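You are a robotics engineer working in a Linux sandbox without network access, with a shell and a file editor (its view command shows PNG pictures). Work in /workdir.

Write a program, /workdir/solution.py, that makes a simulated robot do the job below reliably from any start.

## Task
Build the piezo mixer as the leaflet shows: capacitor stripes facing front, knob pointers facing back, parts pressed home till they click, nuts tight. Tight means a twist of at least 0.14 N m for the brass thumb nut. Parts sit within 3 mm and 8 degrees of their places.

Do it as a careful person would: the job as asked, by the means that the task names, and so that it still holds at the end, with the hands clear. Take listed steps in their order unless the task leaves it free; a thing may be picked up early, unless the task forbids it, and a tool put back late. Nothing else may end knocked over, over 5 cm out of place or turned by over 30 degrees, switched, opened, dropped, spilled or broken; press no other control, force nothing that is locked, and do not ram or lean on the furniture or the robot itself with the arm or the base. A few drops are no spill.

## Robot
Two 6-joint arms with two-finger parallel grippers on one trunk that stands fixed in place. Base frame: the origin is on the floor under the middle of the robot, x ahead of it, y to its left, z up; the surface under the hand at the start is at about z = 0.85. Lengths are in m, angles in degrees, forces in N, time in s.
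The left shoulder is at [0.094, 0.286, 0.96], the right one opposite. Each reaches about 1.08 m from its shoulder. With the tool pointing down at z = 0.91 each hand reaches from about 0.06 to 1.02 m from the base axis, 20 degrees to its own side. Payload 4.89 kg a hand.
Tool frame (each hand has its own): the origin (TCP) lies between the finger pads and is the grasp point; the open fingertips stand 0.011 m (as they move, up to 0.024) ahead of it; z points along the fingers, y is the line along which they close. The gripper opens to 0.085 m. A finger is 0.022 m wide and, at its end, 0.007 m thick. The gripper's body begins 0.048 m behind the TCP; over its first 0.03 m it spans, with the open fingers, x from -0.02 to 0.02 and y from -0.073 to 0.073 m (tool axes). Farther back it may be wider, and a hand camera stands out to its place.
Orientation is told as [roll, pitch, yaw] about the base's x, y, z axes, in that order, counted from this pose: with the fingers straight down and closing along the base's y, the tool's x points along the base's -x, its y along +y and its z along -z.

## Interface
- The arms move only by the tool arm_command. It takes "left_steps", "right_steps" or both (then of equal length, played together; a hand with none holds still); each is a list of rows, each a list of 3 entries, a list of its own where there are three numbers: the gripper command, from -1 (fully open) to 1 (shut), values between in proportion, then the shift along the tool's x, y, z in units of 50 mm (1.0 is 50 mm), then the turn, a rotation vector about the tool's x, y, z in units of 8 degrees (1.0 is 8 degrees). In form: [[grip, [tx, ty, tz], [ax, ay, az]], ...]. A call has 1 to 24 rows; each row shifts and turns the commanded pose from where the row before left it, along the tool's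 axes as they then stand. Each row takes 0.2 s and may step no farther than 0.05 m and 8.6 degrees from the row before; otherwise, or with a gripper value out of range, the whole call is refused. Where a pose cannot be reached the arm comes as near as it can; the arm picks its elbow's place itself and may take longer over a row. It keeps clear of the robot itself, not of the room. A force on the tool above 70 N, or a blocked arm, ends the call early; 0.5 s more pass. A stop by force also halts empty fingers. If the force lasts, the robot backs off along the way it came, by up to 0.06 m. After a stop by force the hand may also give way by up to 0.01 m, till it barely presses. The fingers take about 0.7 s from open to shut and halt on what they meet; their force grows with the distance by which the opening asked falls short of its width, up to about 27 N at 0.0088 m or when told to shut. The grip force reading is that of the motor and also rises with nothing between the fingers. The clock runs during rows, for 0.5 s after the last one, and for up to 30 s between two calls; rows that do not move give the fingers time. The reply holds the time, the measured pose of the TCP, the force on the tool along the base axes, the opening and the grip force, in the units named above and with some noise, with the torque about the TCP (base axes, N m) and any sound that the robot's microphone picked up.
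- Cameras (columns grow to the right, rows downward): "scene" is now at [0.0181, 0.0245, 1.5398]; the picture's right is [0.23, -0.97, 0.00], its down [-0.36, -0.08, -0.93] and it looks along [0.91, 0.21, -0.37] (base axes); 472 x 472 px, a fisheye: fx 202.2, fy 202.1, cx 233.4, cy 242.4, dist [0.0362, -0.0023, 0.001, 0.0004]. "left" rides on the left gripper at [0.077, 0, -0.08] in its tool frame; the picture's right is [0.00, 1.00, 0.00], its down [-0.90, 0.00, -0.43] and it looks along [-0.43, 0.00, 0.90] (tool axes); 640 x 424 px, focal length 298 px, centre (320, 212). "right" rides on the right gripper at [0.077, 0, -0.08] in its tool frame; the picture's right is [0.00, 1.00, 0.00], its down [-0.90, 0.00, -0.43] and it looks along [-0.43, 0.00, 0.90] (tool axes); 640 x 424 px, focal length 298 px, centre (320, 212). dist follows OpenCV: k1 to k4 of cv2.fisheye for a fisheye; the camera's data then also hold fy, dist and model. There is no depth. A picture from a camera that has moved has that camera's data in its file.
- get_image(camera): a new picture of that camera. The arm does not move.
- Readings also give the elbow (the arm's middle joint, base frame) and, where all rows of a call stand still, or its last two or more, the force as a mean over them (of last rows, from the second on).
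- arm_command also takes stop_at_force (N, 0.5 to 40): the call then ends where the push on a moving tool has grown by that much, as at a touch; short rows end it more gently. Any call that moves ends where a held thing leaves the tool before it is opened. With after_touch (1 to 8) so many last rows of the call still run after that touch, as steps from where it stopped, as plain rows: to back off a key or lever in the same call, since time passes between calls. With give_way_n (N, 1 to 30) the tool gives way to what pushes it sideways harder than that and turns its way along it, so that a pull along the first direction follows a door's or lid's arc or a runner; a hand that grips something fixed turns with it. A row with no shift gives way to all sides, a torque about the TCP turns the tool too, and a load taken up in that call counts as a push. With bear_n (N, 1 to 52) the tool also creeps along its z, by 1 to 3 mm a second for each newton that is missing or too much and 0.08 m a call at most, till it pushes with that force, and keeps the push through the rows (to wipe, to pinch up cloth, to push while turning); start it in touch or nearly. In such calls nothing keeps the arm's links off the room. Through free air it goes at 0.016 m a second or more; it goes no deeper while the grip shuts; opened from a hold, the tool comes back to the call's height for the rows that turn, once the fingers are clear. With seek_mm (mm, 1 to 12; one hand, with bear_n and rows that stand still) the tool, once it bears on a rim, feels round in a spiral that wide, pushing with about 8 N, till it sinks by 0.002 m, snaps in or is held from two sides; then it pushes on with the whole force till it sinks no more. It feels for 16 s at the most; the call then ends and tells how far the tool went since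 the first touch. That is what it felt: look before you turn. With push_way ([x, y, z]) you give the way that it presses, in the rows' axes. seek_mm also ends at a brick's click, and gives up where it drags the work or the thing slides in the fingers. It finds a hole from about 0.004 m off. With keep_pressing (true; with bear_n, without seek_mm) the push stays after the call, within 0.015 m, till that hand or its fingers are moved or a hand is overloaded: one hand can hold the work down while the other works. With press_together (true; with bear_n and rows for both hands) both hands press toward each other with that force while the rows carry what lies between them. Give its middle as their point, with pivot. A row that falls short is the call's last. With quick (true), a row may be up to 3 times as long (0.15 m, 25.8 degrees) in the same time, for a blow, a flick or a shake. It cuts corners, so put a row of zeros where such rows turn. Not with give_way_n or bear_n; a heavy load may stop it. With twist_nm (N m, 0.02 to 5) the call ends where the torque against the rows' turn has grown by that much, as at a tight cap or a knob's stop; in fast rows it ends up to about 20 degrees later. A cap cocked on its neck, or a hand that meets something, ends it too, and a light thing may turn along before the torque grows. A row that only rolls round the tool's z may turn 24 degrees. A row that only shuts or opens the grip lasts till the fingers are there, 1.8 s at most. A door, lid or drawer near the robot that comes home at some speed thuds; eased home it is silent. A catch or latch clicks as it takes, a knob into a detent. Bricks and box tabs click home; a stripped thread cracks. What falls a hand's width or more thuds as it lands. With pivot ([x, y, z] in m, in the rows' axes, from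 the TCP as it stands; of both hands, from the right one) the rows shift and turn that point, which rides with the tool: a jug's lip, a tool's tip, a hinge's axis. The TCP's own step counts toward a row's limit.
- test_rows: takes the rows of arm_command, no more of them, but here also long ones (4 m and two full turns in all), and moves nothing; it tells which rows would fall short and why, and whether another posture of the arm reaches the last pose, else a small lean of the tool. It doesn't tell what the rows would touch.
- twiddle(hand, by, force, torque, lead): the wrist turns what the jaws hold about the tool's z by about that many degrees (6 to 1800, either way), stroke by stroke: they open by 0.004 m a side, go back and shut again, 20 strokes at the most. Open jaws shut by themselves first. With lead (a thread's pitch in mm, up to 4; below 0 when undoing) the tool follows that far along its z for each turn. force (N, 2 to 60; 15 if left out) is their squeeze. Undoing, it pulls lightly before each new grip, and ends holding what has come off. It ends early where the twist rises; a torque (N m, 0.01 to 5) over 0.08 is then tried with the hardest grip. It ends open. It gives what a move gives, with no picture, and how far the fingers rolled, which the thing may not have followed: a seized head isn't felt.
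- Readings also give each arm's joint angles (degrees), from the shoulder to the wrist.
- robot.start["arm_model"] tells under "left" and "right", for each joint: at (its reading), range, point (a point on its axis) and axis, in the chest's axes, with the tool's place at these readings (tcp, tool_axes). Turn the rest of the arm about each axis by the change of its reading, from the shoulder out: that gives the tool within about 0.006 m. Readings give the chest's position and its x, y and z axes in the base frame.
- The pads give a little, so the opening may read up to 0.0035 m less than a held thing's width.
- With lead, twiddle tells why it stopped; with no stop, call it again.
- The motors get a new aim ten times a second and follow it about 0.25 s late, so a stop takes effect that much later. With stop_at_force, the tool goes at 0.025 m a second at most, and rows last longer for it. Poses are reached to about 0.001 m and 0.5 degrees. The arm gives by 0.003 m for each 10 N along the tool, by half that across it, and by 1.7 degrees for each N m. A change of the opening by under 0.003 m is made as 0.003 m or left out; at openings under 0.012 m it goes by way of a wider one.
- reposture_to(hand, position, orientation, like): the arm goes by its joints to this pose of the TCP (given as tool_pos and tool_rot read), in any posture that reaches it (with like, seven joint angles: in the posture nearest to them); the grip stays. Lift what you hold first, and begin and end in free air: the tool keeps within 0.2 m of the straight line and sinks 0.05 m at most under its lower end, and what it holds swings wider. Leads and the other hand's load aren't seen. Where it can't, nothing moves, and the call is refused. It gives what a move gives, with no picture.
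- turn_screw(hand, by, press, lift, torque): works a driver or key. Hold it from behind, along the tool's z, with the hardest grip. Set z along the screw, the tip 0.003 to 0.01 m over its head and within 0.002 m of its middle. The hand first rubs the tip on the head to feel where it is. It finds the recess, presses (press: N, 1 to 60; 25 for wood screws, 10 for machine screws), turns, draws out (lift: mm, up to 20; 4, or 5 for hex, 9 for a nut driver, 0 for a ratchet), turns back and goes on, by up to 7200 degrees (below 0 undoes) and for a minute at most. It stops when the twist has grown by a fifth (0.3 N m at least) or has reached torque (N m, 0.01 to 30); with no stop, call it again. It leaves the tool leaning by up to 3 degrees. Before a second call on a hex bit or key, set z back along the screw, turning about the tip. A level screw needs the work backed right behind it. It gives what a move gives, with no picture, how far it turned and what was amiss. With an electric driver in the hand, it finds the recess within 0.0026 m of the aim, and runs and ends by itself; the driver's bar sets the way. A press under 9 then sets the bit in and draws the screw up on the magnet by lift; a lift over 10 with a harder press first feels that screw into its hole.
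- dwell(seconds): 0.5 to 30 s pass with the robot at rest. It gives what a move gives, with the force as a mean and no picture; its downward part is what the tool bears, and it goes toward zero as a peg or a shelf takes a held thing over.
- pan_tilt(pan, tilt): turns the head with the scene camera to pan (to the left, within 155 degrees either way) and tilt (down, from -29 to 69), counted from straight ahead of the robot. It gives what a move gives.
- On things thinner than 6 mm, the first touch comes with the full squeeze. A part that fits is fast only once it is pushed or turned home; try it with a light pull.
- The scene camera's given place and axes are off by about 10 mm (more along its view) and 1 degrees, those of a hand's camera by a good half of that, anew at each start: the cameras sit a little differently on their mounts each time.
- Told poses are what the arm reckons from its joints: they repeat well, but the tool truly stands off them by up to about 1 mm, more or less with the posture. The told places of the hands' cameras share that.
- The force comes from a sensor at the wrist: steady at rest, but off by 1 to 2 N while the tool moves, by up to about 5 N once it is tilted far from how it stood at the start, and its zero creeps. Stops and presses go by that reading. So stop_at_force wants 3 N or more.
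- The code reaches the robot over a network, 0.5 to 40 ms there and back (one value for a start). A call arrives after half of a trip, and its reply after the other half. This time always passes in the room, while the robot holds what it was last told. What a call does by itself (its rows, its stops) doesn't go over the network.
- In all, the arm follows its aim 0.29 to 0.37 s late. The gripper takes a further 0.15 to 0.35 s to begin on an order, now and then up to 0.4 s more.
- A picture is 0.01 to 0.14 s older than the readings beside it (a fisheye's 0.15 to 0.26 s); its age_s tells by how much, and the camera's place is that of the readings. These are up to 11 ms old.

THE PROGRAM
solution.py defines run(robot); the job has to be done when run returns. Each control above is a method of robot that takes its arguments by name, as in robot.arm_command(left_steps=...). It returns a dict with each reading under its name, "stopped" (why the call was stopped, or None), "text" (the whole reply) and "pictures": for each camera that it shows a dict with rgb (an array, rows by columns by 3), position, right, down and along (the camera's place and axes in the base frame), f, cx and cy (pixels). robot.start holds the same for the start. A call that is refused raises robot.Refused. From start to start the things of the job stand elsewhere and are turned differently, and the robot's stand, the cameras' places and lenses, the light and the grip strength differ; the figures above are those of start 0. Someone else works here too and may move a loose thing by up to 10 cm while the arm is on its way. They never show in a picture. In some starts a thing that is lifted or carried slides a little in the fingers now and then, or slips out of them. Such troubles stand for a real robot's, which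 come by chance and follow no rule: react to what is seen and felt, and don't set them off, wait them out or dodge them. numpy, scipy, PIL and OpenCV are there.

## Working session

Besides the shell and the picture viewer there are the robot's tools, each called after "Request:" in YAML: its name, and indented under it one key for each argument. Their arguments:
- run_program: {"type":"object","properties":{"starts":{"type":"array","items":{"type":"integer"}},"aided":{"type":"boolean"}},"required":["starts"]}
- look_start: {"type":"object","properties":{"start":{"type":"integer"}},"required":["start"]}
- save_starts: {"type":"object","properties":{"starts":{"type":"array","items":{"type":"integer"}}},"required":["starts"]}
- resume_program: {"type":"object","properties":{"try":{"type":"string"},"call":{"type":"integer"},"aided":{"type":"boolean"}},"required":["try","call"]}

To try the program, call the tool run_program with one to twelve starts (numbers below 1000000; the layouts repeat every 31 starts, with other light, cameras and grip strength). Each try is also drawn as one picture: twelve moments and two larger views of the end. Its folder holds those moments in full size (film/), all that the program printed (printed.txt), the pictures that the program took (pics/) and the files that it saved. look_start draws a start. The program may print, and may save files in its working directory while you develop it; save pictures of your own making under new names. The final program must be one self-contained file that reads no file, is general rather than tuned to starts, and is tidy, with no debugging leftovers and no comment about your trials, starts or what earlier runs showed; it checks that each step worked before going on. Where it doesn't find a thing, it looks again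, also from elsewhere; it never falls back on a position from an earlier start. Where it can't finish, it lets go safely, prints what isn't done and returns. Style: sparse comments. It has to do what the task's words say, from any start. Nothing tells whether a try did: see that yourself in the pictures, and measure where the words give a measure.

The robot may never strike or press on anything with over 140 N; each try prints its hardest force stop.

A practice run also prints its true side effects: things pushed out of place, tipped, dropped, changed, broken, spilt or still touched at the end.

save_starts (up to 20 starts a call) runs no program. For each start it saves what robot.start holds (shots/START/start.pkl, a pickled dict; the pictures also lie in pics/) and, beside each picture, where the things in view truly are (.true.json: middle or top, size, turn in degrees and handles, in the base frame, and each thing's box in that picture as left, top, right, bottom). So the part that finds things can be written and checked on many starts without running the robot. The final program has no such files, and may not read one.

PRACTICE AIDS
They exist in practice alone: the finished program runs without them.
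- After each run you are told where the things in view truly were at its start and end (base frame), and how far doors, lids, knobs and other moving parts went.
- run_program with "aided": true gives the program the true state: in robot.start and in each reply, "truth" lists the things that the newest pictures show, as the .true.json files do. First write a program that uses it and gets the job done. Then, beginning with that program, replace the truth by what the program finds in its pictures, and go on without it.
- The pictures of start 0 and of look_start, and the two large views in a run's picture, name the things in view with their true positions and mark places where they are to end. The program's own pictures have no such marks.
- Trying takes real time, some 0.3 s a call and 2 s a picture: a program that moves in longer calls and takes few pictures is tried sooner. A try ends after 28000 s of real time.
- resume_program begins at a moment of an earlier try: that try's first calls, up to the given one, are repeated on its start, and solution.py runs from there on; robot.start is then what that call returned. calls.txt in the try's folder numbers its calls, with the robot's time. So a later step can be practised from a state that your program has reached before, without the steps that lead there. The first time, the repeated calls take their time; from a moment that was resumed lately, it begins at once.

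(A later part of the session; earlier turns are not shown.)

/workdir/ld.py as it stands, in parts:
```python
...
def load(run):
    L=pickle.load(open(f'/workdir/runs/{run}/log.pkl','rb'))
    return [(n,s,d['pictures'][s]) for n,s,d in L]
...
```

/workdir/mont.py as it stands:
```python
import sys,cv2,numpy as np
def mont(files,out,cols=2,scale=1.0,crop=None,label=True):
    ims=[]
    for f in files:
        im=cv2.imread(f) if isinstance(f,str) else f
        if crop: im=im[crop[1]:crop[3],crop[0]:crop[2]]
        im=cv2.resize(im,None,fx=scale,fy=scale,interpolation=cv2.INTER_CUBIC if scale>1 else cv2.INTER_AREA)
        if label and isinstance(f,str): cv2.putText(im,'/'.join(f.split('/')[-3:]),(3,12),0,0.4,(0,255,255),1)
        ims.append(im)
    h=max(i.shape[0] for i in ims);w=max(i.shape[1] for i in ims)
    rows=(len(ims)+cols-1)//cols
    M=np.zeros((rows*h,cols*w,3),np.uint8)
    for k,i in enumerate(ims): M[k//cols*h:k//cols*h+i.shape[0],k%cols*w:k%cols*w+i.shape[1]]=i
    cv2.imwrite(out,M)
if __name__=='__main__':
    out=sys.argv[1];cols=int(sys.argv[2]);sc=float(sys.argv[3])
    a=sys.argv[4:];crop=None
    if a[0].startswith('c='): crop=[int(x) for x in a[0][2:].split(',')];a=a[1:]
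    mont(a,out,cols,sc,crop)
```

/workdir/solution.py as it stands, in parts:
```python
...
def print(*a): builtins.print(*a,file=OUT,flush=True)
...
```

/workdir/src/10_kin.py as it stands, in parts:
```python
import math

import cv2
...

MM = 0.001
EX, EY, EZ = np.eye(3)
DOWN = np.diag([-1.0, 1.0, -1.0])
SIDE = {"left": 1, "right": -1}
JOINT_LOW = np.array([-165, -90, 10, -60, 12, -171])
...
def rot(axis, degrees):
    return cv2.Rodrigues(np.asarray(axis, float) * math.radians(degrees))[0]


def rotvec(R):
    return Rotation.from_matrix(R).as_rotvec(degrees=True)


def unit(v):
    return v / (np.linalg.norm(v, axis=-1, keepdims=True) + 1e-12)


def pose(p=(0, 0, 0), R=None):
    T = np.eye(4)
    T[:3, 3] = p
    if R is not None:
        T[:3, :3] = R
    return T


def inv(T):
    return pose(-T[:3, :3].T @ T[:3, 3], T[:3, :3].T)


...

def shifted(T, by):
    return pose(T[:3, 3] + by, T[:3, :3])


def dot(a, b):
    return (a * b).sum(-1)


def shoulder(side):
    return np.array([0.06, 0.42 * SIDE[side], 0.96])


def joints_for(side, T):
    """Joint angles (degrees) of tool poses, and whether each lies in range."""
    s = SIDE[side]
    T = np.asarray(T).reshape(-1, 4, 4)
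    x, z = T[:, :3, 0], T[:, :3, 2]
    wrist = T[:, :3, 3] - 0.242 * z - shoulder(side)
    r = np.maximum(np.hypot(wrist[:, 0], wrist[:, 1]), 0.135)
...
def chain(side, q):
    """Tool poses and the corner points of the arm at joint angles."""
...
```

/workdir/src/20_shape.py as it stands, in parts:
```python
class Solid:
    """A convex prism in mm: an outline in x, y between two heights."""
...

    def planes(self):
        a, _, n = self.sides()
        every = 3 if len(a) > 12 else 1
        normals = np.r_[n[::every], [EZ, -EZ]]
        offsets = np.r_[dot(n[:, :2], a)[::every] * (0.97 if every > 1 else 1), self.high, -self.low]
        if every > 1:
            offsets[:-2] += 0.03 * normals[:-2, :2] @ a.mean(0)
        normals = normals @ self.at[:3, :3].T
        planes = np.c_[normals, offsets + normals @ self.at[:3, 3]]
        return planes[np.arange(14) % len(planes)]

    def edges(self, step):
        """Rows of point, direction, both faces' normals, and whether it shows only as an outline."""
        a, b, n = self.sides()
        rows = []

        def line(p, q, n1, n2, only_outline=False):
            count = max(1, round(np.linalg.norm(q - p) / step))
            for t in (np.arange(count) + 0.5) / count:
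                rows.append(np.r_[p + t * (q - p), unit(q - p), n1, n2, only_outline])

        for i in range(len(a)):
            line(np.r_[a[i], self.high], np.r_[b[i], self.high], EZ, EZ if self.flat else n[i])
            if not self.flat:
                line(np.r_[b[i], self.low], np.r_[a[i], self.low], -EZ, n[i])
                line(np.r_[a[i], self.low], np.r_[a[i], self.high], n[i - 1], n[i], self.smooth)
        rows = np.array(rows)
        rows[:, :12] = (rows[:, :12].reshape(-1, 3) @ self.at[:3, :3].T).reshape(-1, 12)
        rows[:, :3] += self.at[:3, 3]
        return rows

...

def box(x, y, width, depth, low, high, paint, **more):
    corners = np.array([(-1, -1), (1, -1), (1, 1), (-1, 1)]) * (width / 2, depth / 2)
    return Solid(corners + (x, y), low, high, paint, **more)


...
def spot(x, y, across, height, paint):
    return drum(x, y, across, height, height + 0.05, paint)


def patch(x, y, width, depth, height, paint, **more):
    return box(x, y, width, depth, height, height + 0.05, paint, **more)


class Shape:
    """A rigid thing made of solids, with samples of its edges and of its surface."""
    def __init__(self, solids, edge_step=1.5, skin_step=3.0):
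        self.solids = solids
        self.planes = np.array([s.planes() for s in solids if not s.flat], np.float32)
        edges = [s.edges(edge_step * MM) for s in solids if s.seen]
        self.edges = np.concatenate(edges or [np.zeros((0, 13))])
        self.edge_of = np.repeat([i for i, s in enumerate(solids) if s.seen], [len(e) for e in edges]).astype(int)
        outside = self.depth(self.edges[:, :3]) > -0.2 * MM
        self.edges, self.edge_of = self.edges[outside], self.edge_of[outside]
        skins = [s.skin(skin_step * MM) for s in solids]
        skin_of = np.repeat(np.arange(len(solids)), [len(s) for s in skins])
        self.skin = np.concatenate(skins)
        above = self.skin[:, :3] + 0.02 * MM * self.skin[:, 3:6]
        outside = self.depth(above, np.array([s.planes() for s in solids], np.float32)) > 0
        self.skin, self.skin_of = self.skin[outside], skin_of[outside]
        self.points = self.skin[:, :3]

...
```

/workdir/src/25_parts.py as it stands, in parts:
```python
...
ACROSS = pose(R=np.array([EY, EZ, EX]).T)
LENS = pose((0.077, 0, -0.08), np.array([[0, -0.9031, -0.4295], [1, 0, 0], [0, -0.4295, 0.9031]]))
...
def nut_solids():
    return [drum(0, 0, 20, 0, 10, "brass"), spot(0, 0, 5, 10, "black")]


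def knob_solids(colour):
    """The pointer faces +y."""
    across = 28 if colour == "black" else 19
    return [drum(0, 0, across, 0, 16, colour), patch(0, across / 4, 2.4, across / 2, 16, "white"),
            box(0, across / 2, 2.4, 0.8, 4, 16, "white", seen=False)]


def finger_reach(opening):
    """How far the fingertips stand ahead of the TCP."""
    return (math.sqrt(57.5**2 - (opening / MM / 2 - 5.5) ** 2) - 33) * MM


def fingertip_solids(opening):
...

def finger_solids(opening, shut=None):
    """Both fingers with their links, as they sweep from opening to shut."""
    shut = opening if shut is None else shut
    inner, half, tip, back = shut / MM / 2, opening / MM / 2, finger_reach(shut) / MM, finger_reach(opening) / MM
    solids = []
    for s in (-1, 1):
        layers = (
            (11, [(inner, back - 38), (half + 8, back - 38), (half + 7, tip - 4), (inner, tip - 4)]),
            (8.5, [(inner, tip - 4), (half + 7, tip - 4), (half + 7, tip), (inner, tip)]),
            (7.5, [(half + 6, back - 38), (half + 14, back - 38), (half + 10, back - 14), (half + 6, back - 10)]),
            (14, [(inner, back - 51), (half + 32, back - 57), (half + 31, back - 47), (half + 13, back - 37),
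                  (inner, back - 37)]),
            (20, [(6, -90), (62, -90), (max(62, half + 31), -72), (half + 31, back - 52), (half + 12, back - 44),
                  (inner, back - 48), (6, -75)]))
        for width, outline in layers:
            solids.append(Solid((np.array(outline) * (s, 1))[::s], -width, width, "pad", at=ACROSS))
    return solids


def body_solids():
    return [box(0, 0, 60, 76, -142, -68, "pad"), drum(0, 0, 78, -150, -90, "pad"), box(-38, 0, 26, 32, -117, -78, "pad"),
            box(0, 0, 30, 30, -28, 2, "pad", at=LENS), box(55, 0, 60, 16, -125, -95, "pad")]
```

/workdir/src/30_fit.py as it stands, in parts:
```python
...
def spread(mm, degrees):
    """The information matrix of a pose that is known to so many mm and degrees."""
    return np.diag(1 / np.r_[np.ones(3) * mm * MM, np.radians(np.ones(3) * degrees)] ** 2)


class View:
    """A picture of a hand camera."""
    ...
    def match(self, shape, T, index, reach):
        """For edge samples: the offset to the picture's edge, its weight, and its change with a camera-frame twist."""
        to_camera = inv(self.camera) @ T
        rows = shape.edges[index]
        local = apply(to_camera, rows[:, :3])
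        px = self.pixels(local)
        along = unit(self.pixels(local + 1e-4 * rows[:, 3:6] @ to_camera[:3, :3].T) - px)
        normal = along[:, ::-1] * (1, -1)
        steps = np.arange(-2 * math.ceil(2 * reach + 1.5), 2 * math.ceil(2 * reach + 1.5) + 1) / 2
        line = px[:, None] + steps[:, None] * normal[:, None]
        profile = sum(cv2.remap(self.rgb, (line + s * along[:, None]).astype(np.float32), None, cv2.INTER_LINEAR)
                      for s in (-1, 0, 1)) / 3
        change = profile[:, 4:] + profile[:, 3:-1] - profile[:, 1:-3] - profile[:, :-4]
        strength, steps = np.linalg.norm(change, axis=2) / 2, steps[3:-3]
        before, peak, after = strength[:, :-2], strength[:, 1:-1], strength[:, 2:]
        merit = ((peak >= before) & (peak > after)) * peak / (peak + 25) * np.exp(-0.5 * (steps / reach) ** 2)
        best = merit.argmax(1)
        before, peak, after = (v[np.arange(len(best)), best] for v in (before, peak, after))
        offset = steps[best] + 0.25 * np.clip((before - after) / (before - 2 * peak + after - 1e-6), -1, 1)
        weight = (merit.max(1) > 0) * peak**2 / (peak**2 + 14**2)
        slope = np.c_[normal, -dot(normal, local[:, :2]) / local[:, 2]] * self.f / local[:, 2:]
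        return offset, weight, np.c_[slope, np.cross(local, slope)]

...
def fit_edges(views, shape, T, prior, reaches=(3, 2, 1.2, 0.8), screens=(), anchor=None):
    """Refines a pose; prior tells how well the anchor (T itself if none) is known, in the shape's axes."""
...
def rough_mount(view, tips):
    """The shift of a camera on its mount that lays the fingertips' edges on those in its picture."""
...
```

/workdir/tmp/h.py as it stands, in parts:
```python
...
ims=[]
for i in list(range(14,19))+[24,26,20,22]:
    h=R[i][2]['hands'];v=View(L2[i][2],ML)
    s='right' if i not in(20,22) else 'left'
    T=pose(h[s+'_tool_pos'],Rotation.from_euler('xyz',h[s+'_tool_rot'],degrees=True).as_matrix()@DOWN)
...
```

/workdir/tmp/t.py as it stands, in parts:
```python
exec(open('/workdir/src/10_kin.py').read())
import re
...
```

View /workdir/tmp/a.png

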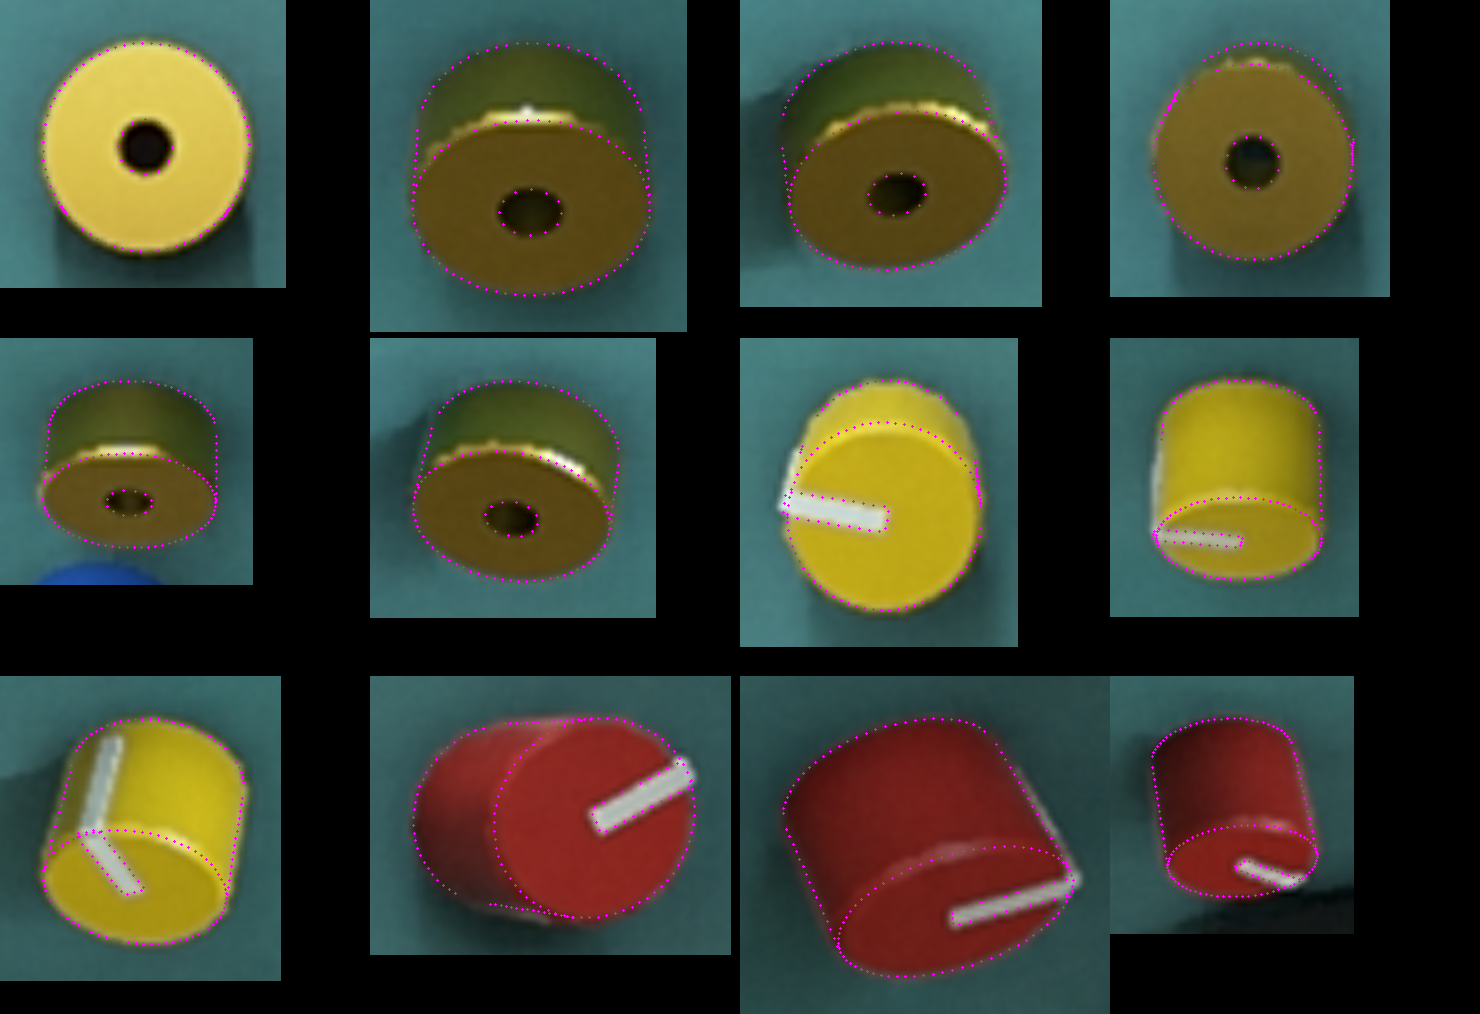

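View /workdir/tmp/b.png

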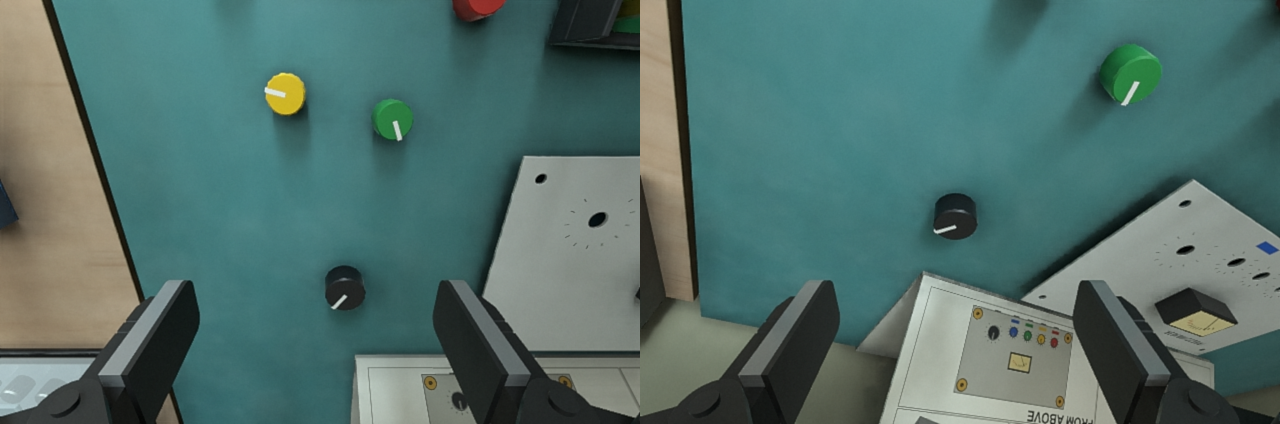

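```bash
cd /workdir; grep -n "hands" runs/005_start0/solution.py; grep -n "^go right" runs/005_start0/out.txt | tail -22 | cut -c1-150; python - <<'E'
import pickle
R=pickle.load(open('/workdir/runs/005_start0/log.pkl','rb'))
for i in range(14,28): print(i,R[i][0],list(R[i][2].keys()), [k for k in R[i][2].get('hands',{})][:20] if i in (19,24) else '')
E
sed -n '/def run/,$p' runs/005_start0/solution.py
```

```text
46:    h.camgo(c,R,wait=2);h.pic(name);LOG[-1][2]['hands']=h.d
64:        L.go(g=g,wait=4);L.pic('g');LOG[-1][2]['hands']=L.d
65:    # nearness of the hands
1:go right [ 0.45 -0.3   1.2 ] err [-0.8  0.3  0.2] [ 0.3 -0.  -0. ] w 0.0852 F [-0.2  0.1 -0.7] t 2.1 None [] [-2.2, -13.8, 0.0, 93.6, 79.7, 89.8, -2
79:go right [ 0.7 -0.1  1.1] err [-0.4 -1.1  1.3] [0. 0. 0.] w 0.0852 F [0.  0.4 0.1] t 57.0 None [] [15.7, 29.8, 0.0, 58.1, 87.8, 90.0, 15.7]
80:go right [ 0.87   -0.01    0.9404] err [-13.5  -7.7  10.9] [-0.1 -0.3  0. ] w 0.0852 F [-0.1  0.4  0.3] t 59.1 None [] [18.2, 71.8, 0.0, 3.2, 74.9,
81:go right [ 0.8946 -0.0121  0.9354] err [-13.  -7.  11.] [ 0.2 -0.2  0. ] w 0.0852 F [0.9 0.2 0. ] t 62.1 None [] [16.3, 53.5, 0.0, 47.1, 119.9, 85.
82:go right [ 0.5  -0.05  1.05] err [-14.1  -7.4   9.9] [ 0.1 -0.4  0. ] w 0.0852 F [0.5 0.3 0. ] t 65.0 None [] [26.6, 7.8, 0.0, 93.9, 102.2, 90.1, 2
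83:go right [ 0.5  -0.05  1.05] err [-13.7  -6.8   9.9] [ 0.1 -0.2  0. ] w 0.0852 F [0.2 0.3 0.6] t 66.9 None [] [26.6, 8.0, 0.0, 93.7, 101.9, 90.0, 2
85:go right [ 0.5  -0.05  1.05] err [-13.8  -6.8  10. ] [ 0.2 -0.2 -0.2] w 0.0852 F [ 0.5 -0.4  0.1] t 74.7 None [] [26.6, 7.9, 0.0, 93.8, 102.0, 89.9
87:go right [ 0.5  -0.05  1.05] err [-13.8  -6.8  10. ] [ 0.2 -0.2 -0.2] w 0.0424 F [ 0.  -0.3  0.3] t 78.5 None [] [26.6, 7.9, 0.0, 93.8, 102.0, 89.9
89:go right [ 0.5  -0.05  1.05] err [-13.8  -6.8  10. ] [ 0.2 -0.2 -0.2] w 0.0124 F [ 0.4 -0.2  0.2] t 82.1 None [] [26.6, 7.9, 0.0, 93.8, 102.0, 89.9
91:go right [ 0.5  -0.05  1.05] err [-13.8  -6.8  10.2] [-0.1 -0.4 -0. ] w 0.0124 F [-0.1  0.4  0.2] t 86.3 None [] [26.7, 7.9, 0.0, 93.7, 102.0, 90.3
99:go right [ 0.5  -0.1   1.05] err [-14.2  -6.8   9.5] [0.1 0.  0.1] w 0.0424 F [0.3 0.4 0.1] t 103.2 None [] [21.6, 3.8, 0.0, 98.4, 102.2, 89.9, 21.
100:go right [ 0.5    -0.0066  1.05  ] err [-13.6  -7.   10.2] [ 0.1 -0.3 -0.1] w 0.0424 F [2.2 0.5 0.2] t 106.7 None [] [8.2, 4.5, 0.0, 121.1, 140.0,
102:go right [0.5    0.0627 1.01  ] err [-14.2  -6.4  10.3] [ 0.  -0.2 -0. ] w 0.0424 F [ 2.3  0.  -0.2] t 110.1 None [] [16.6, 15.4, 0.0, 118.8, 160.
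107:go right [ 0.5    -0.0066  1.05  ] err [-14.   -6.4   9.5] [ 0.3 -0.2 -0.2] w 0.0424 F [ 2.2  0.7 -0.2] t 117.6 None [] [8.2, 4.6, 0.0, 121.3, 140
108:go right [0.5    0.0093 1.0707] err [-14.3  -6.6   9.6] [ 0.  -0.1  0. ] w 0.0424 F [1.7 0.6 0.2] t 118.7 None [] [14.8, 2.7, 0.0, 111.1, 128.2, 4
110:go right [0.5    0.0659 1.0141] err [-13.3  -6.5  10.2] [-0.1 -0.1  0.1] w 0.0424 F [1.3 0.8 0.9] t 120.8 None [] [21.1, 11.8, 0.0, 111.4, 143.0, 
115:go right [0.5    0.0093 1.0707] err [-14.1  -7.    9.7] [ 0.1 -0.2 -0.1] w 0.0424 F [ 1.4  0.9 -0.4] t 128.3 None [] [14.8, 2.7, 0.0, 111.2, 128.5
14 grip ['stopped', 'text', 'taken', 'truth', 'pictures', 'hands'] 
15 grip ['stopped', 'text', 'taken', 'truth', 'pictures', 'hands'] 
16 grip ['stopped', 'text', 'taken', 'truth', 'pictures', 'hands'] 
17 grip ['stopped', 'text', 'taken', 'truth', 'pictures', 'hands'] 
18 grip ['stopped', 'text', 'taken', 'truth', 'pictures', 'hands'] 
19 g ['stopped', 'text', 'taken', 'truth', 'pictures', 'hands'] ['stopped', 'text', 'time', 'left_tool_pos', 'left_tool_rot', 'left_force', 'left_mean force', 'left_torque', 'left_gripper_width', 'left_gripper_force', 'left_joint angles', 'left_elbow', 'right_tool_pos', 'right_tool_rot', 'right_force', 'right_mean force', 'right_torque', 'right_gripper_width', 'right_gripper_force', 'right_joint angles']
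20 g ['stopped', 'text', 'taken', 'truth', 'pictures', 'hands'] 
21 g ['stopped', 'text', 'taken', 'truth', 'pictures', 'hands'] 
22 g ['stopped', 'text', 'taken', 'truth', 'pictures', 'hands'] 
23 g ['stopped', 'text', 'taken', 'truth', 'pictures', 'hands'] 
24 near ['stopped', 'text', 'taken', 'truth', 'pictures'] []
25 near ['stopped', 'text', 'taken', 'truth', 'pictures'] 
26 near ['stopped', 'text', 'taken', 'truth', 'pictures'] 
27 near ['stopped', 'text', 'taken', 'truth', 'pictures'] 
def run(robot):
    L=H(robot,'left');R=H(robot,'right')
    R.go([0.45,-0.3,1.2])
    L.go([0.7,0.3,1.1])
    for yaw,tilt,d,t in ((0,25,.24,[0.87,0.227,0.865]),(-40,45,.24,[0.899,0.227,0.865]),(-80,55,.22,[0.899,0.3,0.865]),(-80,75,.27,[0.89,0.33,0.875]),(60,55,.22,[0.899,0.15,0.865]),(-10,65,.3,[0.85,0.3,0.87])):
        L.go(L.p+[0,0,.08]);view(L,t,d,yaw,tilt,'panel')
    for yaw,tilt,d,t in ((0,60,.24,[0.6,0.16,0.89]),(-80,60,.22,[0.6,0.18,0.89]),(-80,60,.22,[0.7,0.18,0.89]),(70,50,.25,[0.64,0.15,0.89]),(0,-10,.17,[0.6,0.15,0.9]),(0,-10,.17,[0.7,0.15,0.9])):
        L.go(L.p+[0,0,.08]);view(L,t,d,yaw,tilt,'ch')
    L.go([0.55,0.3,1.15],rpy(0,0,0))
    R.go([0.7,-0.1,1.1]);
    for yaw,tilt in ((0,25),(30,45)): view(R,[0.87,-0.01,0.858] if yaw==0 else [0.919,0.002,0.858],0.18,yaw,tilt,'blk')
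    R.go([0.5,-0.05,1.05],rpy(0,0,0))
    for ry,g in ((0,-1),(90,-1),(90,0),(90,0.7),(45,0.7)):
        R.go(R=rpy(0,0,ry),g=g,wait=5)
        view(L,[0.5,-0.05,1.11],0.3,-90,75,'grip')
    L.go([0.5,0.25,1.1],rpy(0,0,0))
    for g in (-1,-0.5,0,0.5,1):
        L.go(g=g,wait=4);L.pic('g');LOG[-1][2]['hands']=L.d
    # nearness of the hands
    R.go([0.5,-0.1,1.05],rpy(0,0,0),g=0)
    c=np.array([0.5,0.08,1.0])
    for a in (60,45):
        RR=rpy(a,0,0)@Rot.from_euler('z',-90,degrees=True).as_matrix();RL=rpy(-a,0,0)
        R.go(c-RR[:,2]*0.1,RR,g=0);L.go(c-RL[:,2]*0.12,RL,g=0.5)
        R.go(c-RR[:,2]*0.02,RR)
        for dd in (0.06,0.045,0.035):
            L.go(c-RL[:,2]*dd,v=0.01,wait=2)
        L.pic('near');R.pic('near')
        L.go(c-RL[:,2]*0.12,RL);R.go(c-RR[:,2]*0.1,RR)
    save()
```

```bash
cd /workdir; sed -i 's/+\[24,26,20,22\]/+[19,20,22,23]/; s/if i not in(20,22)/if i<19/' tmp/h.py; python tmp/h.py
```

```text
[ 0.92 -0.    0.87]
[0.92 0.   0.85] [   0.     -0.   -125.29] 0.5098596589608735 6
0 black c [0.2 1.3] s [26.3 26.3] z 0.1 15.8 n 422
1 white c [-0.   6.4] s [ 2.9 10.7] z 15.9 16.0 n 105
```

View /workdir/tmp/a.png

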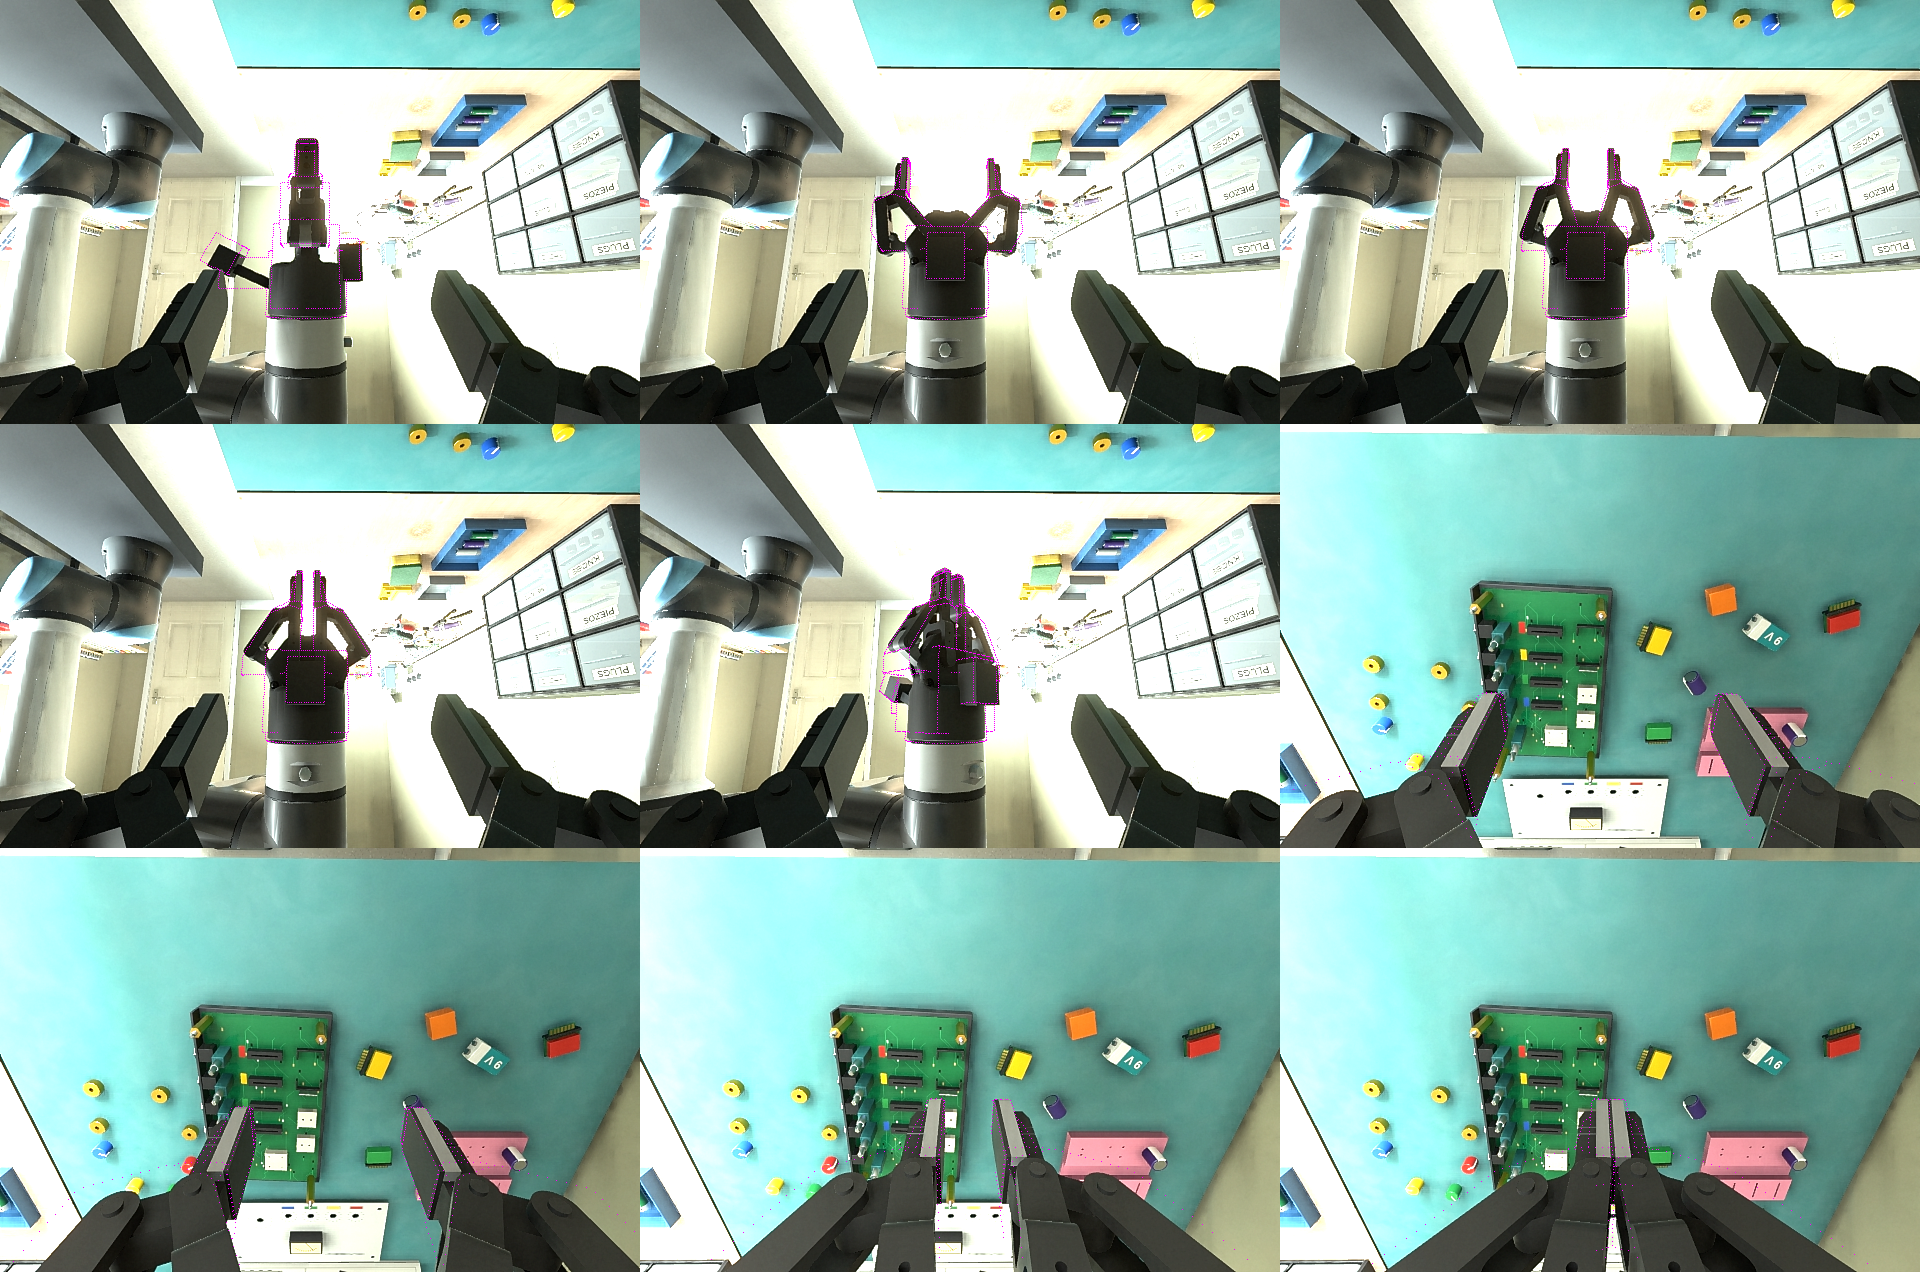

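```bash
cd /workdir; python - <<'E'
s=open('src/25_parts.py').read()
a=s.index('def finger_solids');b=s.index('def body_solids')
s=s[:a]+'''def finger_solids(opening, shut=None):
    """Both fingers with their links, as they sweep from opening to shut; the first four are the fingertips."""
    shut = opening if shut is None else shut
    inner, half, tip, back = shut / MM / 2, opening / MM / 2, finger_reach(shut) / MM, finger_reach(opening) / MM
    layers = ((11, [(inner, back - 38), (half + 8, back - 38), (half + 7, tip), (inner, tip)]),
              (7.5, [(half + 6, back - 38), (half + 14, back - 38), (half + 10, back - 14), (half + 6, back - 10)]),
              (14, [(inner, back - 51), (half + 32, back - 57), (half + 31, back - 47), (half + 13, back - 37),
                    (inner, back - 37)]),
              (20, [(6, -90), (62, -90), (max(62, half + 31), -72), (half + 31, back - 54), (inner, back - 50),
                    (6, -70)]))
    return [Solid(hull(np.array(outline) * (s, 1)), -width, width, "pad", at=ACROSS)
            for width, outline in layers for s in (-1, 1)]


'''+s[b:]
s=s.replace('across = 28 if colour == "black" else 19','across = 26 if colour == "black" else 19').replace("patch(0, across / 4, 2.4, across / 2, 16, \"white\")","patch(0, across / 4, 2.6, across / 2, 16, \"white\")").replace("box(0, across / 2, 2.4, 0.8, 4, 16,","box(0, across / 2, 2.6, 0.8, 2, 16,").replace('spot(0, 0, 5, 10, "black")','spot(0, 0, 5.3, 10, "black")')
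s=s.replace('''def finger_reach(opening):
    """How far the fingertips stand ahead of the TCP."""
    return (math.sqrt(''','''def finger_reach(opening):
    """How far the fingertips stand ahead of the TCP."""
    return (np.sqrt(''')
open('src/25_parts.py','w').write(s)
s=open('src/20_shape.py').read()
s=s.replace('''def box(x, y''','''def hull(points):
    return cv2.convexHull(np.float32(points))[:, 0]


def box(x, y''')
s=s.replace('''    def planes(self):''','''    def corners(self):
        return apply(self.at, [(x, y, z) for x, y in self.outline for z in (self.low, self.high)])

    def planes(self):''')
s=s.replace('''        self.solids = solids
''','''        self.solids = solids
        self.corners = [s.corners() for s in solids if not s.flat]
''')
open('src/20_shape.py','w').write(s)
s=open('src/10_kin.py').read()
s=s.replace("import math\n","import functools\nimport math\n").replace('MM = 0.001\n','MM = 0.001\nTABLE = 0.85\n')
s=s.replace('''def shifted(T, by):
    return pose(T[:3, 3] + by, T[:3, :3])
''','''def shifted(T, by):
    T = np.array(T)
    T[..., :3, 3] += by
    return T


def gap_between(A, B):
    """How far apart two poses are, in m and degrees."""
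    return np.linalg.norm(A[:3, 3] - B[:3, 3]), np.linalg.norm(rotvec(A[:3, :3].T @ B[:3, :3]))


def line(A, B, step=0.04, turn=7.5):
    """Poses from A (left out) to B."""
    distance, angle = gap_between(A, B)
    count = max(1, math.ceil(distance / step), math.ceil(angle / turn))
    axis = rotvec(A[:3, :3].T @ B[:3, :3])
    return [pose(A[:3, 3] + t * (B[:3, 3] - A[:3, 3]), A[:3, :3] @ rot(axis, t)) for t in np.arange(1, count + 1) / count]
''')
open('src/10_kin.py','w').write(s)
s=open('src/20_shape.py').read()
s=s.replace("def line(p, q","def add(p, q").replace("            line(np.r_","            add(np.r_")
open('src/20_shape.py','w').write(s)
s=open('src/30_fit.py').read()
s=s.replace("line = px[:, None]","across = px[:, None]").replace("(line + s * along","(across + s * along")
open('src/30_fit.py','w').write(s)
E
cat > src/50_room.py <<'E'


def disc(radius):
    return cv2.getStructuringElement(cv2.MORPH_ELLIPSE, (2 * radius + 1, 2 * radius + 1))


@functools.cache
def hand_points(opening_mm, shut_mm):
    """Points on the fingertips and on the rest of the hand, in the tool frame."""
    solids = finger_solids(opening_mm * MM, shut_mm * MM)
    tips, rest = Shape(solids[:4], 3, 4), Shape(solids[4:] + body_solids(), 8, 9)
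    return [np.float32(np.concatenate([s.points, s.edges[:, :3], *s.corners])) for s in (tips, rest)]


def arm_points(side, q):
    """Points along the middle of the arm's links."""
    tool, corner = chain(side, q)
    top, elbow, fore, fore_end, knee, wrist = np.moveaxis(corner, 1, 0)
    z, inward = tool[:, :3, 2], unit(knee - fore_end)
    links = ((top, elbow, 5), (fore - 0.035 * inward, fore_end, 10), (fore_end - 0.02 * inward, knee + 0.03 * inward, 5),
             (knee, wrist + 0.3 * (wrist - knee), 4), (wrist - 0.03 * z, wrist + 0.11 * z, 4))
    return np.concatenate([np.linspace(a, b, count, axis=1) for a, b, count in links], 1)


class Relief:
    """The heights of everything on the table in cells of 1 mm, and the wall on the left."""

    CORNER, CELLS = np.array([0.1, -0.6]), (1280, 1440)

    def __init__(self, placed, wall):
        self.wall = wall
        height = np.full(self.CELLS, TABLE, np.float32)
        for corners in sorted((apply(T, c) for shape, T in placed for c in shape.corners), key=lambda c: c[:, 2].max()):
            outline = np.rint(hull((corners[:, :2] - self.CORNER)[:, ::-1] / MM - 0.5)).astype(np.int32)
            cv2.fillConvexPoly(height, outline, max(TABLE, corners[:, 2].max()))
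        self.maps = {0: (height, 1)}

    def widened(self, mm):
        if mm not in self.maps:
            cell = 1 if mm < 6 else 2 if mm < 20 else 8
            coarse = cv2.dilate(self.maps[0][0], np.ones((cell, cell), np.uint8), anchor=(0, 0))[::cell, ::cell]
            self.maps[mm] = cv2.dilate(coarse, disc(round(mm / cell))), cell
        return self.maps[mm]

    def under(self, points, mm):
        height, cell = self.widened(mm)
        i, j = (np.clip(((points[..., k] - self.CORNER[k]) / (cell * MM)).astype(np.int32), 0, height.shape[k] - 1)
                for k in (0, 1))
        return height[i, j]

    def above(self, poses, points, mm):
        """For each pose: how far the points stay above all that lies within mm to their side."""
        poses = np.float32(poses).reshape(-1, 4, 4)
        world = points @ poses[:, :3, :3].transpose(0, 2, 1) + poses[:, None, :3, 3]
        clear = (world[..., 2] - self.under(world, mm)).min(1)
        return np.where(world[..., 1].max(1) < self.wall - 5 * MM, clear, -1)

    def arm_clear(self, side, q):
        points = arm_points(side, q)
        return ((points[..., 2] - 0.055 > self.under(points, 48)) & (points[..., 1] < self.wall - 0.055)).all(1)

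    def room_for(self, tools, opening, shut):
        """0 where the hand doesn't fit at a tool pose, 1 where it just fits, 2 where it has room to spare."""
        tips, rest = hand_points(round(opening / MM), round(shut / MM))
        fits = (self.above(tools, tips, 2) > 0.5 * MM) & (self.above(tools, rest, 6) > 3 * MM)
        room = fits.astype(int)
        if fits.any():
            room[fits] += (self.above(tools[fits], tips, 5) > 0.5 * MM) & (self.above(tools[fits], rest, 12) > 7 * MM)
        return room

    def headroom(self, tools, opening, load=None):
        """How far hand and load stay above what they might brush on their way."""
        points = np.concatenate(hand_points(5 * math.ceil(opening / MM / 5 - 0.1), 5 * math.floor(opening / MM / 5)))[::2]
        return self.above(tools, points if load is None else np.r_[points, np.float32(load)], 12)

    def transit(self, side, start, goal, opening, load=None):
        """Tool poses from one set of joint angles to another, lifted over what lies between."""
        t = np.linspace(0, 1, 61)[:, None]
        ease, bump = np.clip(1.3 * t - 0.15, 0, 1), np.clip(np.minimum(t, 1 - t) / 0.2, 0, 1)
        needed = np.minimum(15 * MM, self.headroom(chain(side, [start, goal])[0], opening, load).min() - 3 * MM)
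        for lift, swing in ((0, 0), (3, 0), (6, 0), (6, 8), (10, 0), (15, 0), (15, 12), (25, 0), (25, 20)):
            q = start + (ease if lift else t) * (goal - start) + bump * (swing * SIDE[side], -lift, 0, -lift, 0, 0)
            tools = chain(side, q)[0]
            if ((q > JOINT_LOW - 4).all() and self.arm_clear(side, q[4:-4]).all()
                    and self.headroom(tools[2:-2], opening, load).min() > needed):
                return thinned(tools)
        return None


def thinned(tools):
    """Few poses that follow the same way, each within one row of the last."""
    kept = [tools[0]]
    for tool, following in zip(tools[1:], tools[2:]):
        distance, angle = gap_between(kept[-1], following)
        if distance > 0.045 or angle > 8.2:
            kept += line(kept[-1], tool, 0.046, 8.3)
    return kept[1:] + line(kept[-1], tools[-1], 0.046, 8.3)
E
cat > src/60_arm.py <<'E'


class Trouble(Exception):
    """A step didn't go as planned."""


class Arm:
    def __init__(self, robot, side):
        self.robot, self.side = robot, side
        self.grip, self.mount = -1.0, np.eye(4)
        self.read(robot.start)

    def read(self, reply):
        side = self.side
        turn = Rotation.from_euler("xyz", reply[f"{side}_tool_rot"], degrees=True).as_matrix()
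        self.tool = pose(reply[f"{side}_tool_pos"], turn @ DOWN)
        self.joints = np.array(reply[f"{side}_joint angles"])[[0, 1, 3, 4, 5, 6]]
        self.opening = float(np.clip(reply[f"{side}_gripper_width"], 0, 0.085))
        self.force = np.array(reply[f"{side}_force"])
        self.stopped, self.text = reply["stopped"], reply["text"]

    def follow(self, tools, rest=0, **options):
        """Moves through tool poses, then stands still for so many rows; false if it was stopped."""
        steps = [inv(a) @ b for a, b in zip([self.tool, *tools], tools)] + [np.eye(4)] * rest
        rows = [[self.grip, (s[:3, 3] / 0.05).tolist(), (rotvec(s[:3, :3]) / 8).tolist()] for s in steps]
        for first in range(0, len(rows), 24):
            self.read(self.robot.arm_command(**{f"{self.side}_steps": rows[first:first + 24]}, **options))
            if self.stopped:
                return False
        return True

    def move(self, goal, step=0.03, rest=0, **options):
        return self.follow(line(self.tool, goal, step), rest, **options)

    def set_opening(self, opening):
        self.grip = float(np.clip(1 - opening / 0.0425, -1, 1))

    def jaws(self, opening):
        self.set_opening(opening)
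        self.follow([], rest=1)

    def press(self, force, way=-EZ, rest=6, **options):
        push_way = (self.tool[:3, :3].T @ way).tolist()
        self.follow([], rest, bear_n=force, push_way=push_way, **options)

    def look(self):
        return self.view(self.robot.get_image(camera=self.side)["pictures"][self.side])

    def view(self, picture):
        view = View(picture, self.mount)
        view.screens = [(finger_shape(round(self.opening / MM)), view.told @ inv(LENS))]
        return view

    def calibrate(self):
        """Finds how the camera sits on its mount from the open fingers in the first picture."""
        tips = Shape(fingertip_solids(self.opening), 1, 20)
        view = View(self.robot.start["pictures"][self.side], np.eye(4))
        view.mount = rough_mount(view, tips)
        tool = view.told @ inv(LENS)
        seen, _ = fit_edges([view], tips, tool, spread(10, 0.7), (2, 1.2, 0.8))
        self.mount = inv(view.told) @ tool @ inv(seen) @ view.camera


@functools.cache
def finger_shape(opening_mm):
    return Shape(finger_solids(opening_mm * MM), 50, 50)
E
cat > src/55_grasp.py <<'E'


FINGER_GAP, RELEASE_GAP = 5 * MM, 3.5 * MM


class Grasps:
    """Ways to pinch a part: tool poses in its frame, with widths and costs."""

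    def __init__(self, pinches, deep):
        """pinches: closing axis, width and middle (mm) and cost; deep: how far the tips reach past the middle."""
        rows = []
        for axis, width, middle, cost in pinches:
            across = unit(np.cross(axis, EZ)) if abs(axis[2]) < 0.9 else EX
            for angle in np.arange(0, 360, 5):
                z = rot(axis, angle) @ across
                rows.append(np.r_[np.cross(axis, z), axis, z, np.array(middle) * MM, width * MM, cost])
        rows = np.array(rows)
        self.axes, self.middle = rows[:, :9].reshape(-1, 3, 3).transpose(0, 2, 1), rows[:, 9:12]
        self.width, self.cost, self.deep = rows[:, 12], rows[:, 13], deep * MM

    def clear_of(self, floors):
        """Tool poses with the fingertips kept above floors (normal and height in the part's frame), and their costs."""
        x, y, z = np.moveaxis(self.axes, 2, 0)
        tip = self.middle + self.deep * z
        usable = np.ones(len(tip), bool)
        for normal, height in floors * 2:
            low = tip @ normal - 11 * MM * np.abs(x @ normal) - (self.width / 2 + 12 * MM) * np.abs(y @ normal)
            way = normal - (y @ normal)[:, None] * y
            tip = tip + way * (np.maximum(height - low, 0) / np.maximum(way @ normal, 0.1))[:, None]
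            usable &= z @ normal < -0.35
        past, aside = dot(tip - self.middle, z), np.abs(dot(tip - self.middle, x))
        usable &= (past > 0) & (aside < 11 * MM)
        tools = np.tile(np.eye(4), (len(tip), 1, 1))
        tools[:, :3, :3], tools[:, :3, 3] = self.axes, tip - finger_reach(self.width)[:, None] * z
        cost = self.cost + 0.4 * np.maximum(5 - past / MM, 0) + 0.3 * np.maximum(aside / MM - 5, 0)
        return tools[usable], self.width[usable], cost[usable]


def flat_pinches(axis, width, middle, cost=0.0):
    return [(s * axis, width, middle, cost) for s in (-1, 1)]


def round_pinches(width, middle, step=10):
    return [(rot(EZ, angle) @ EY, width, middle, 0.0) for angle in range(0, 360, step)]


def table_floor(at, margin=2 * MM):
    """The table top in the frame of a part at a pose."""
    return at[2, :3], TABLE + margin - at[2, 3]


def posture(side, tools, lift):
    """Joint angles at tool poses, and what each costs: infinite where it, or the way up from it, is out of reach."""
    q, fine = joints_for(side, tools)
    high, fine_high = joints_for(side, shifted(tools, lift * EZ))
    lean = np.degrees(np.arccos(np.clip(-tools[:, 2, 2], -1, 1)))
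    cost = (lean / 30) ** 2 + np.maximum(30 - high[:, 2], 0) / 10 + np.maximum(np.abs(q[:, 5]) - 150, 0) / 15
    return q, np.where(fine & fine_high & (lean < 68) & (np.abs(high - q).max(1) < 45), cost, np.inf)


class Carry:
    """One hand's plan to take a part from one pose to another."""

    def __init__(self, arm, grasp, width, start, end, cost):
        self.arm, self.grasp, self.width, self.start, self.end, self.cost = arm, grasp, width, start, end, cost


def plan_carry(arm, grasps, start, ends, floors, relief, lift=0.05, extra=None):
    """The cheapest carry from start to any of ends, or None."""
    held, width, cost = grasps.clear_of(floors)
    q_pick, pick_cost = posture(arm.side, start @ held, lift)
    cost = cost + pick_cost + 6 * np.abs((start @ held)[:, 2, 1]) + np.abs(q_pick[:, 5] - arm.joints[5]) / 600
    if extra:
        cost = cost + extra(held)
    usable = np.isfinite(cost)
    usable[usable] = relief.arm_clear(arm.side, q_pick[usable])
    held, width, cost, q_pick = held[usable], width[usable], cost[usable], q_pick[usable]
    places = (np.array(ends)[:, None] @ held).reshape(-1, 4, 4)
    of = np.tile(np.arange(len(held)), len(ends))
    q_place, place_cost = posture(arm.side, places, lift)
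    total = cost[of] + place_cost + np.abs(q_place[:, 5] - q_pick[of, 5]) / 400
    order = np.argsort(total)[:np.isfinite(total).sum()]
    pick_room, best = np.full(len(held), -1), None
    for first in range(0, len(order), 60):
        batch = order[first:first + 60]
        if best and total[batch[0]] >= best.cost:
            break
        batch = batch[relief.arm_clear(arm.side, q_place[batch])]
        for w in np.unique(width[of[batch]]):
            some = batch[width[of[batch]] == w]
            new = np.unique(of[some][pick_room[of[some]] < 0])
            pick_room[new] = relief.room_for(start @ held[new], w + 2 * FINGER_GAP, w)
            some = some[pick_room[of[some]] > 0]
            for k, room in zip(some, relief.room_for(places[some], w + 2 * RELEASE_GAP, w)):
                price = total[k] + 1.5 * (2 - pick_room[of[k]]) + 0.7 * (2 - room)
                if room and (best is None or price < best.cost):
                    best = Carry(arm, held[of[k]], w, start, ends[k // len(held)], price)
    return best
E
python -c "
from dev import *
print([len(p) for p in hand_points(40,30)])"; cat runs/005_start0/calls.txt | head -5; ls runs/005_start0/pics | head -4; python -c "
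import pickle
R=pickle.load(open('/workdir/runs/005_start0/log.pkl','rb'));print(R[19][2]['hands']['text'])"
```

```text
[786, 1565]
1 2.1 s arm_command
2 3.8 s arm_command
3 4.9 s arm_command
4 7.3 s arm_command
5 7.4 s get_image
000_left.json
000_left.png
000_right.json
000_right.png
time: 92.6
left_tool_pos: [0.5007, 0.2495, 1.0999]
left_tool_rot: [0.2, -0.3, 0.0]
left_force: [0.6, 0.9, 0.5]
left_mean force: [0.58, 1.06, 0.45]
left_torque: [-0.14, 0.07, 0.0]
left_gripper_width: 0.0852
left_gripper_force: 0.0
left_joint angles: [4.8, -5.1, 0.0, 101.2, 96.4, 90.2, 4.8]
left_elbow: [0.0221, 0.4161, 1.3827]
right_tool_pos: [0.4862, -0.0568, 1.0602]
right_tool_rot: [-0.4, -0.2, 45.0]
right_force: [0.1, 0.0, 0.1]
right_mean force: [-0.09, 0.26, 0.11]
right_torque: [0.01, 0.02, 0.01]
right_gripper_width: 0.0124
right_gripper_force: 0.1
right_joint angles: [26.7, 7.9, 0.0, 93.7, 102.0, 90.3, -18.3]
right_elbow: [0.1092, -0.387, 1.3808]
left joints allow a turn about the tool's z of: [180.0, -170.0]
chest position: [0.0, -0.0, 0.9598]
chest axes: [[1.0, 0.0, 0.0], [0.0, 1.0, 0.0], [0.0, 0.0, 1.0]]
head pan, tilt: [13.3, 21.5]
hardest press of base, trunk or arm so far: 63 N
stops so far: 2
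```

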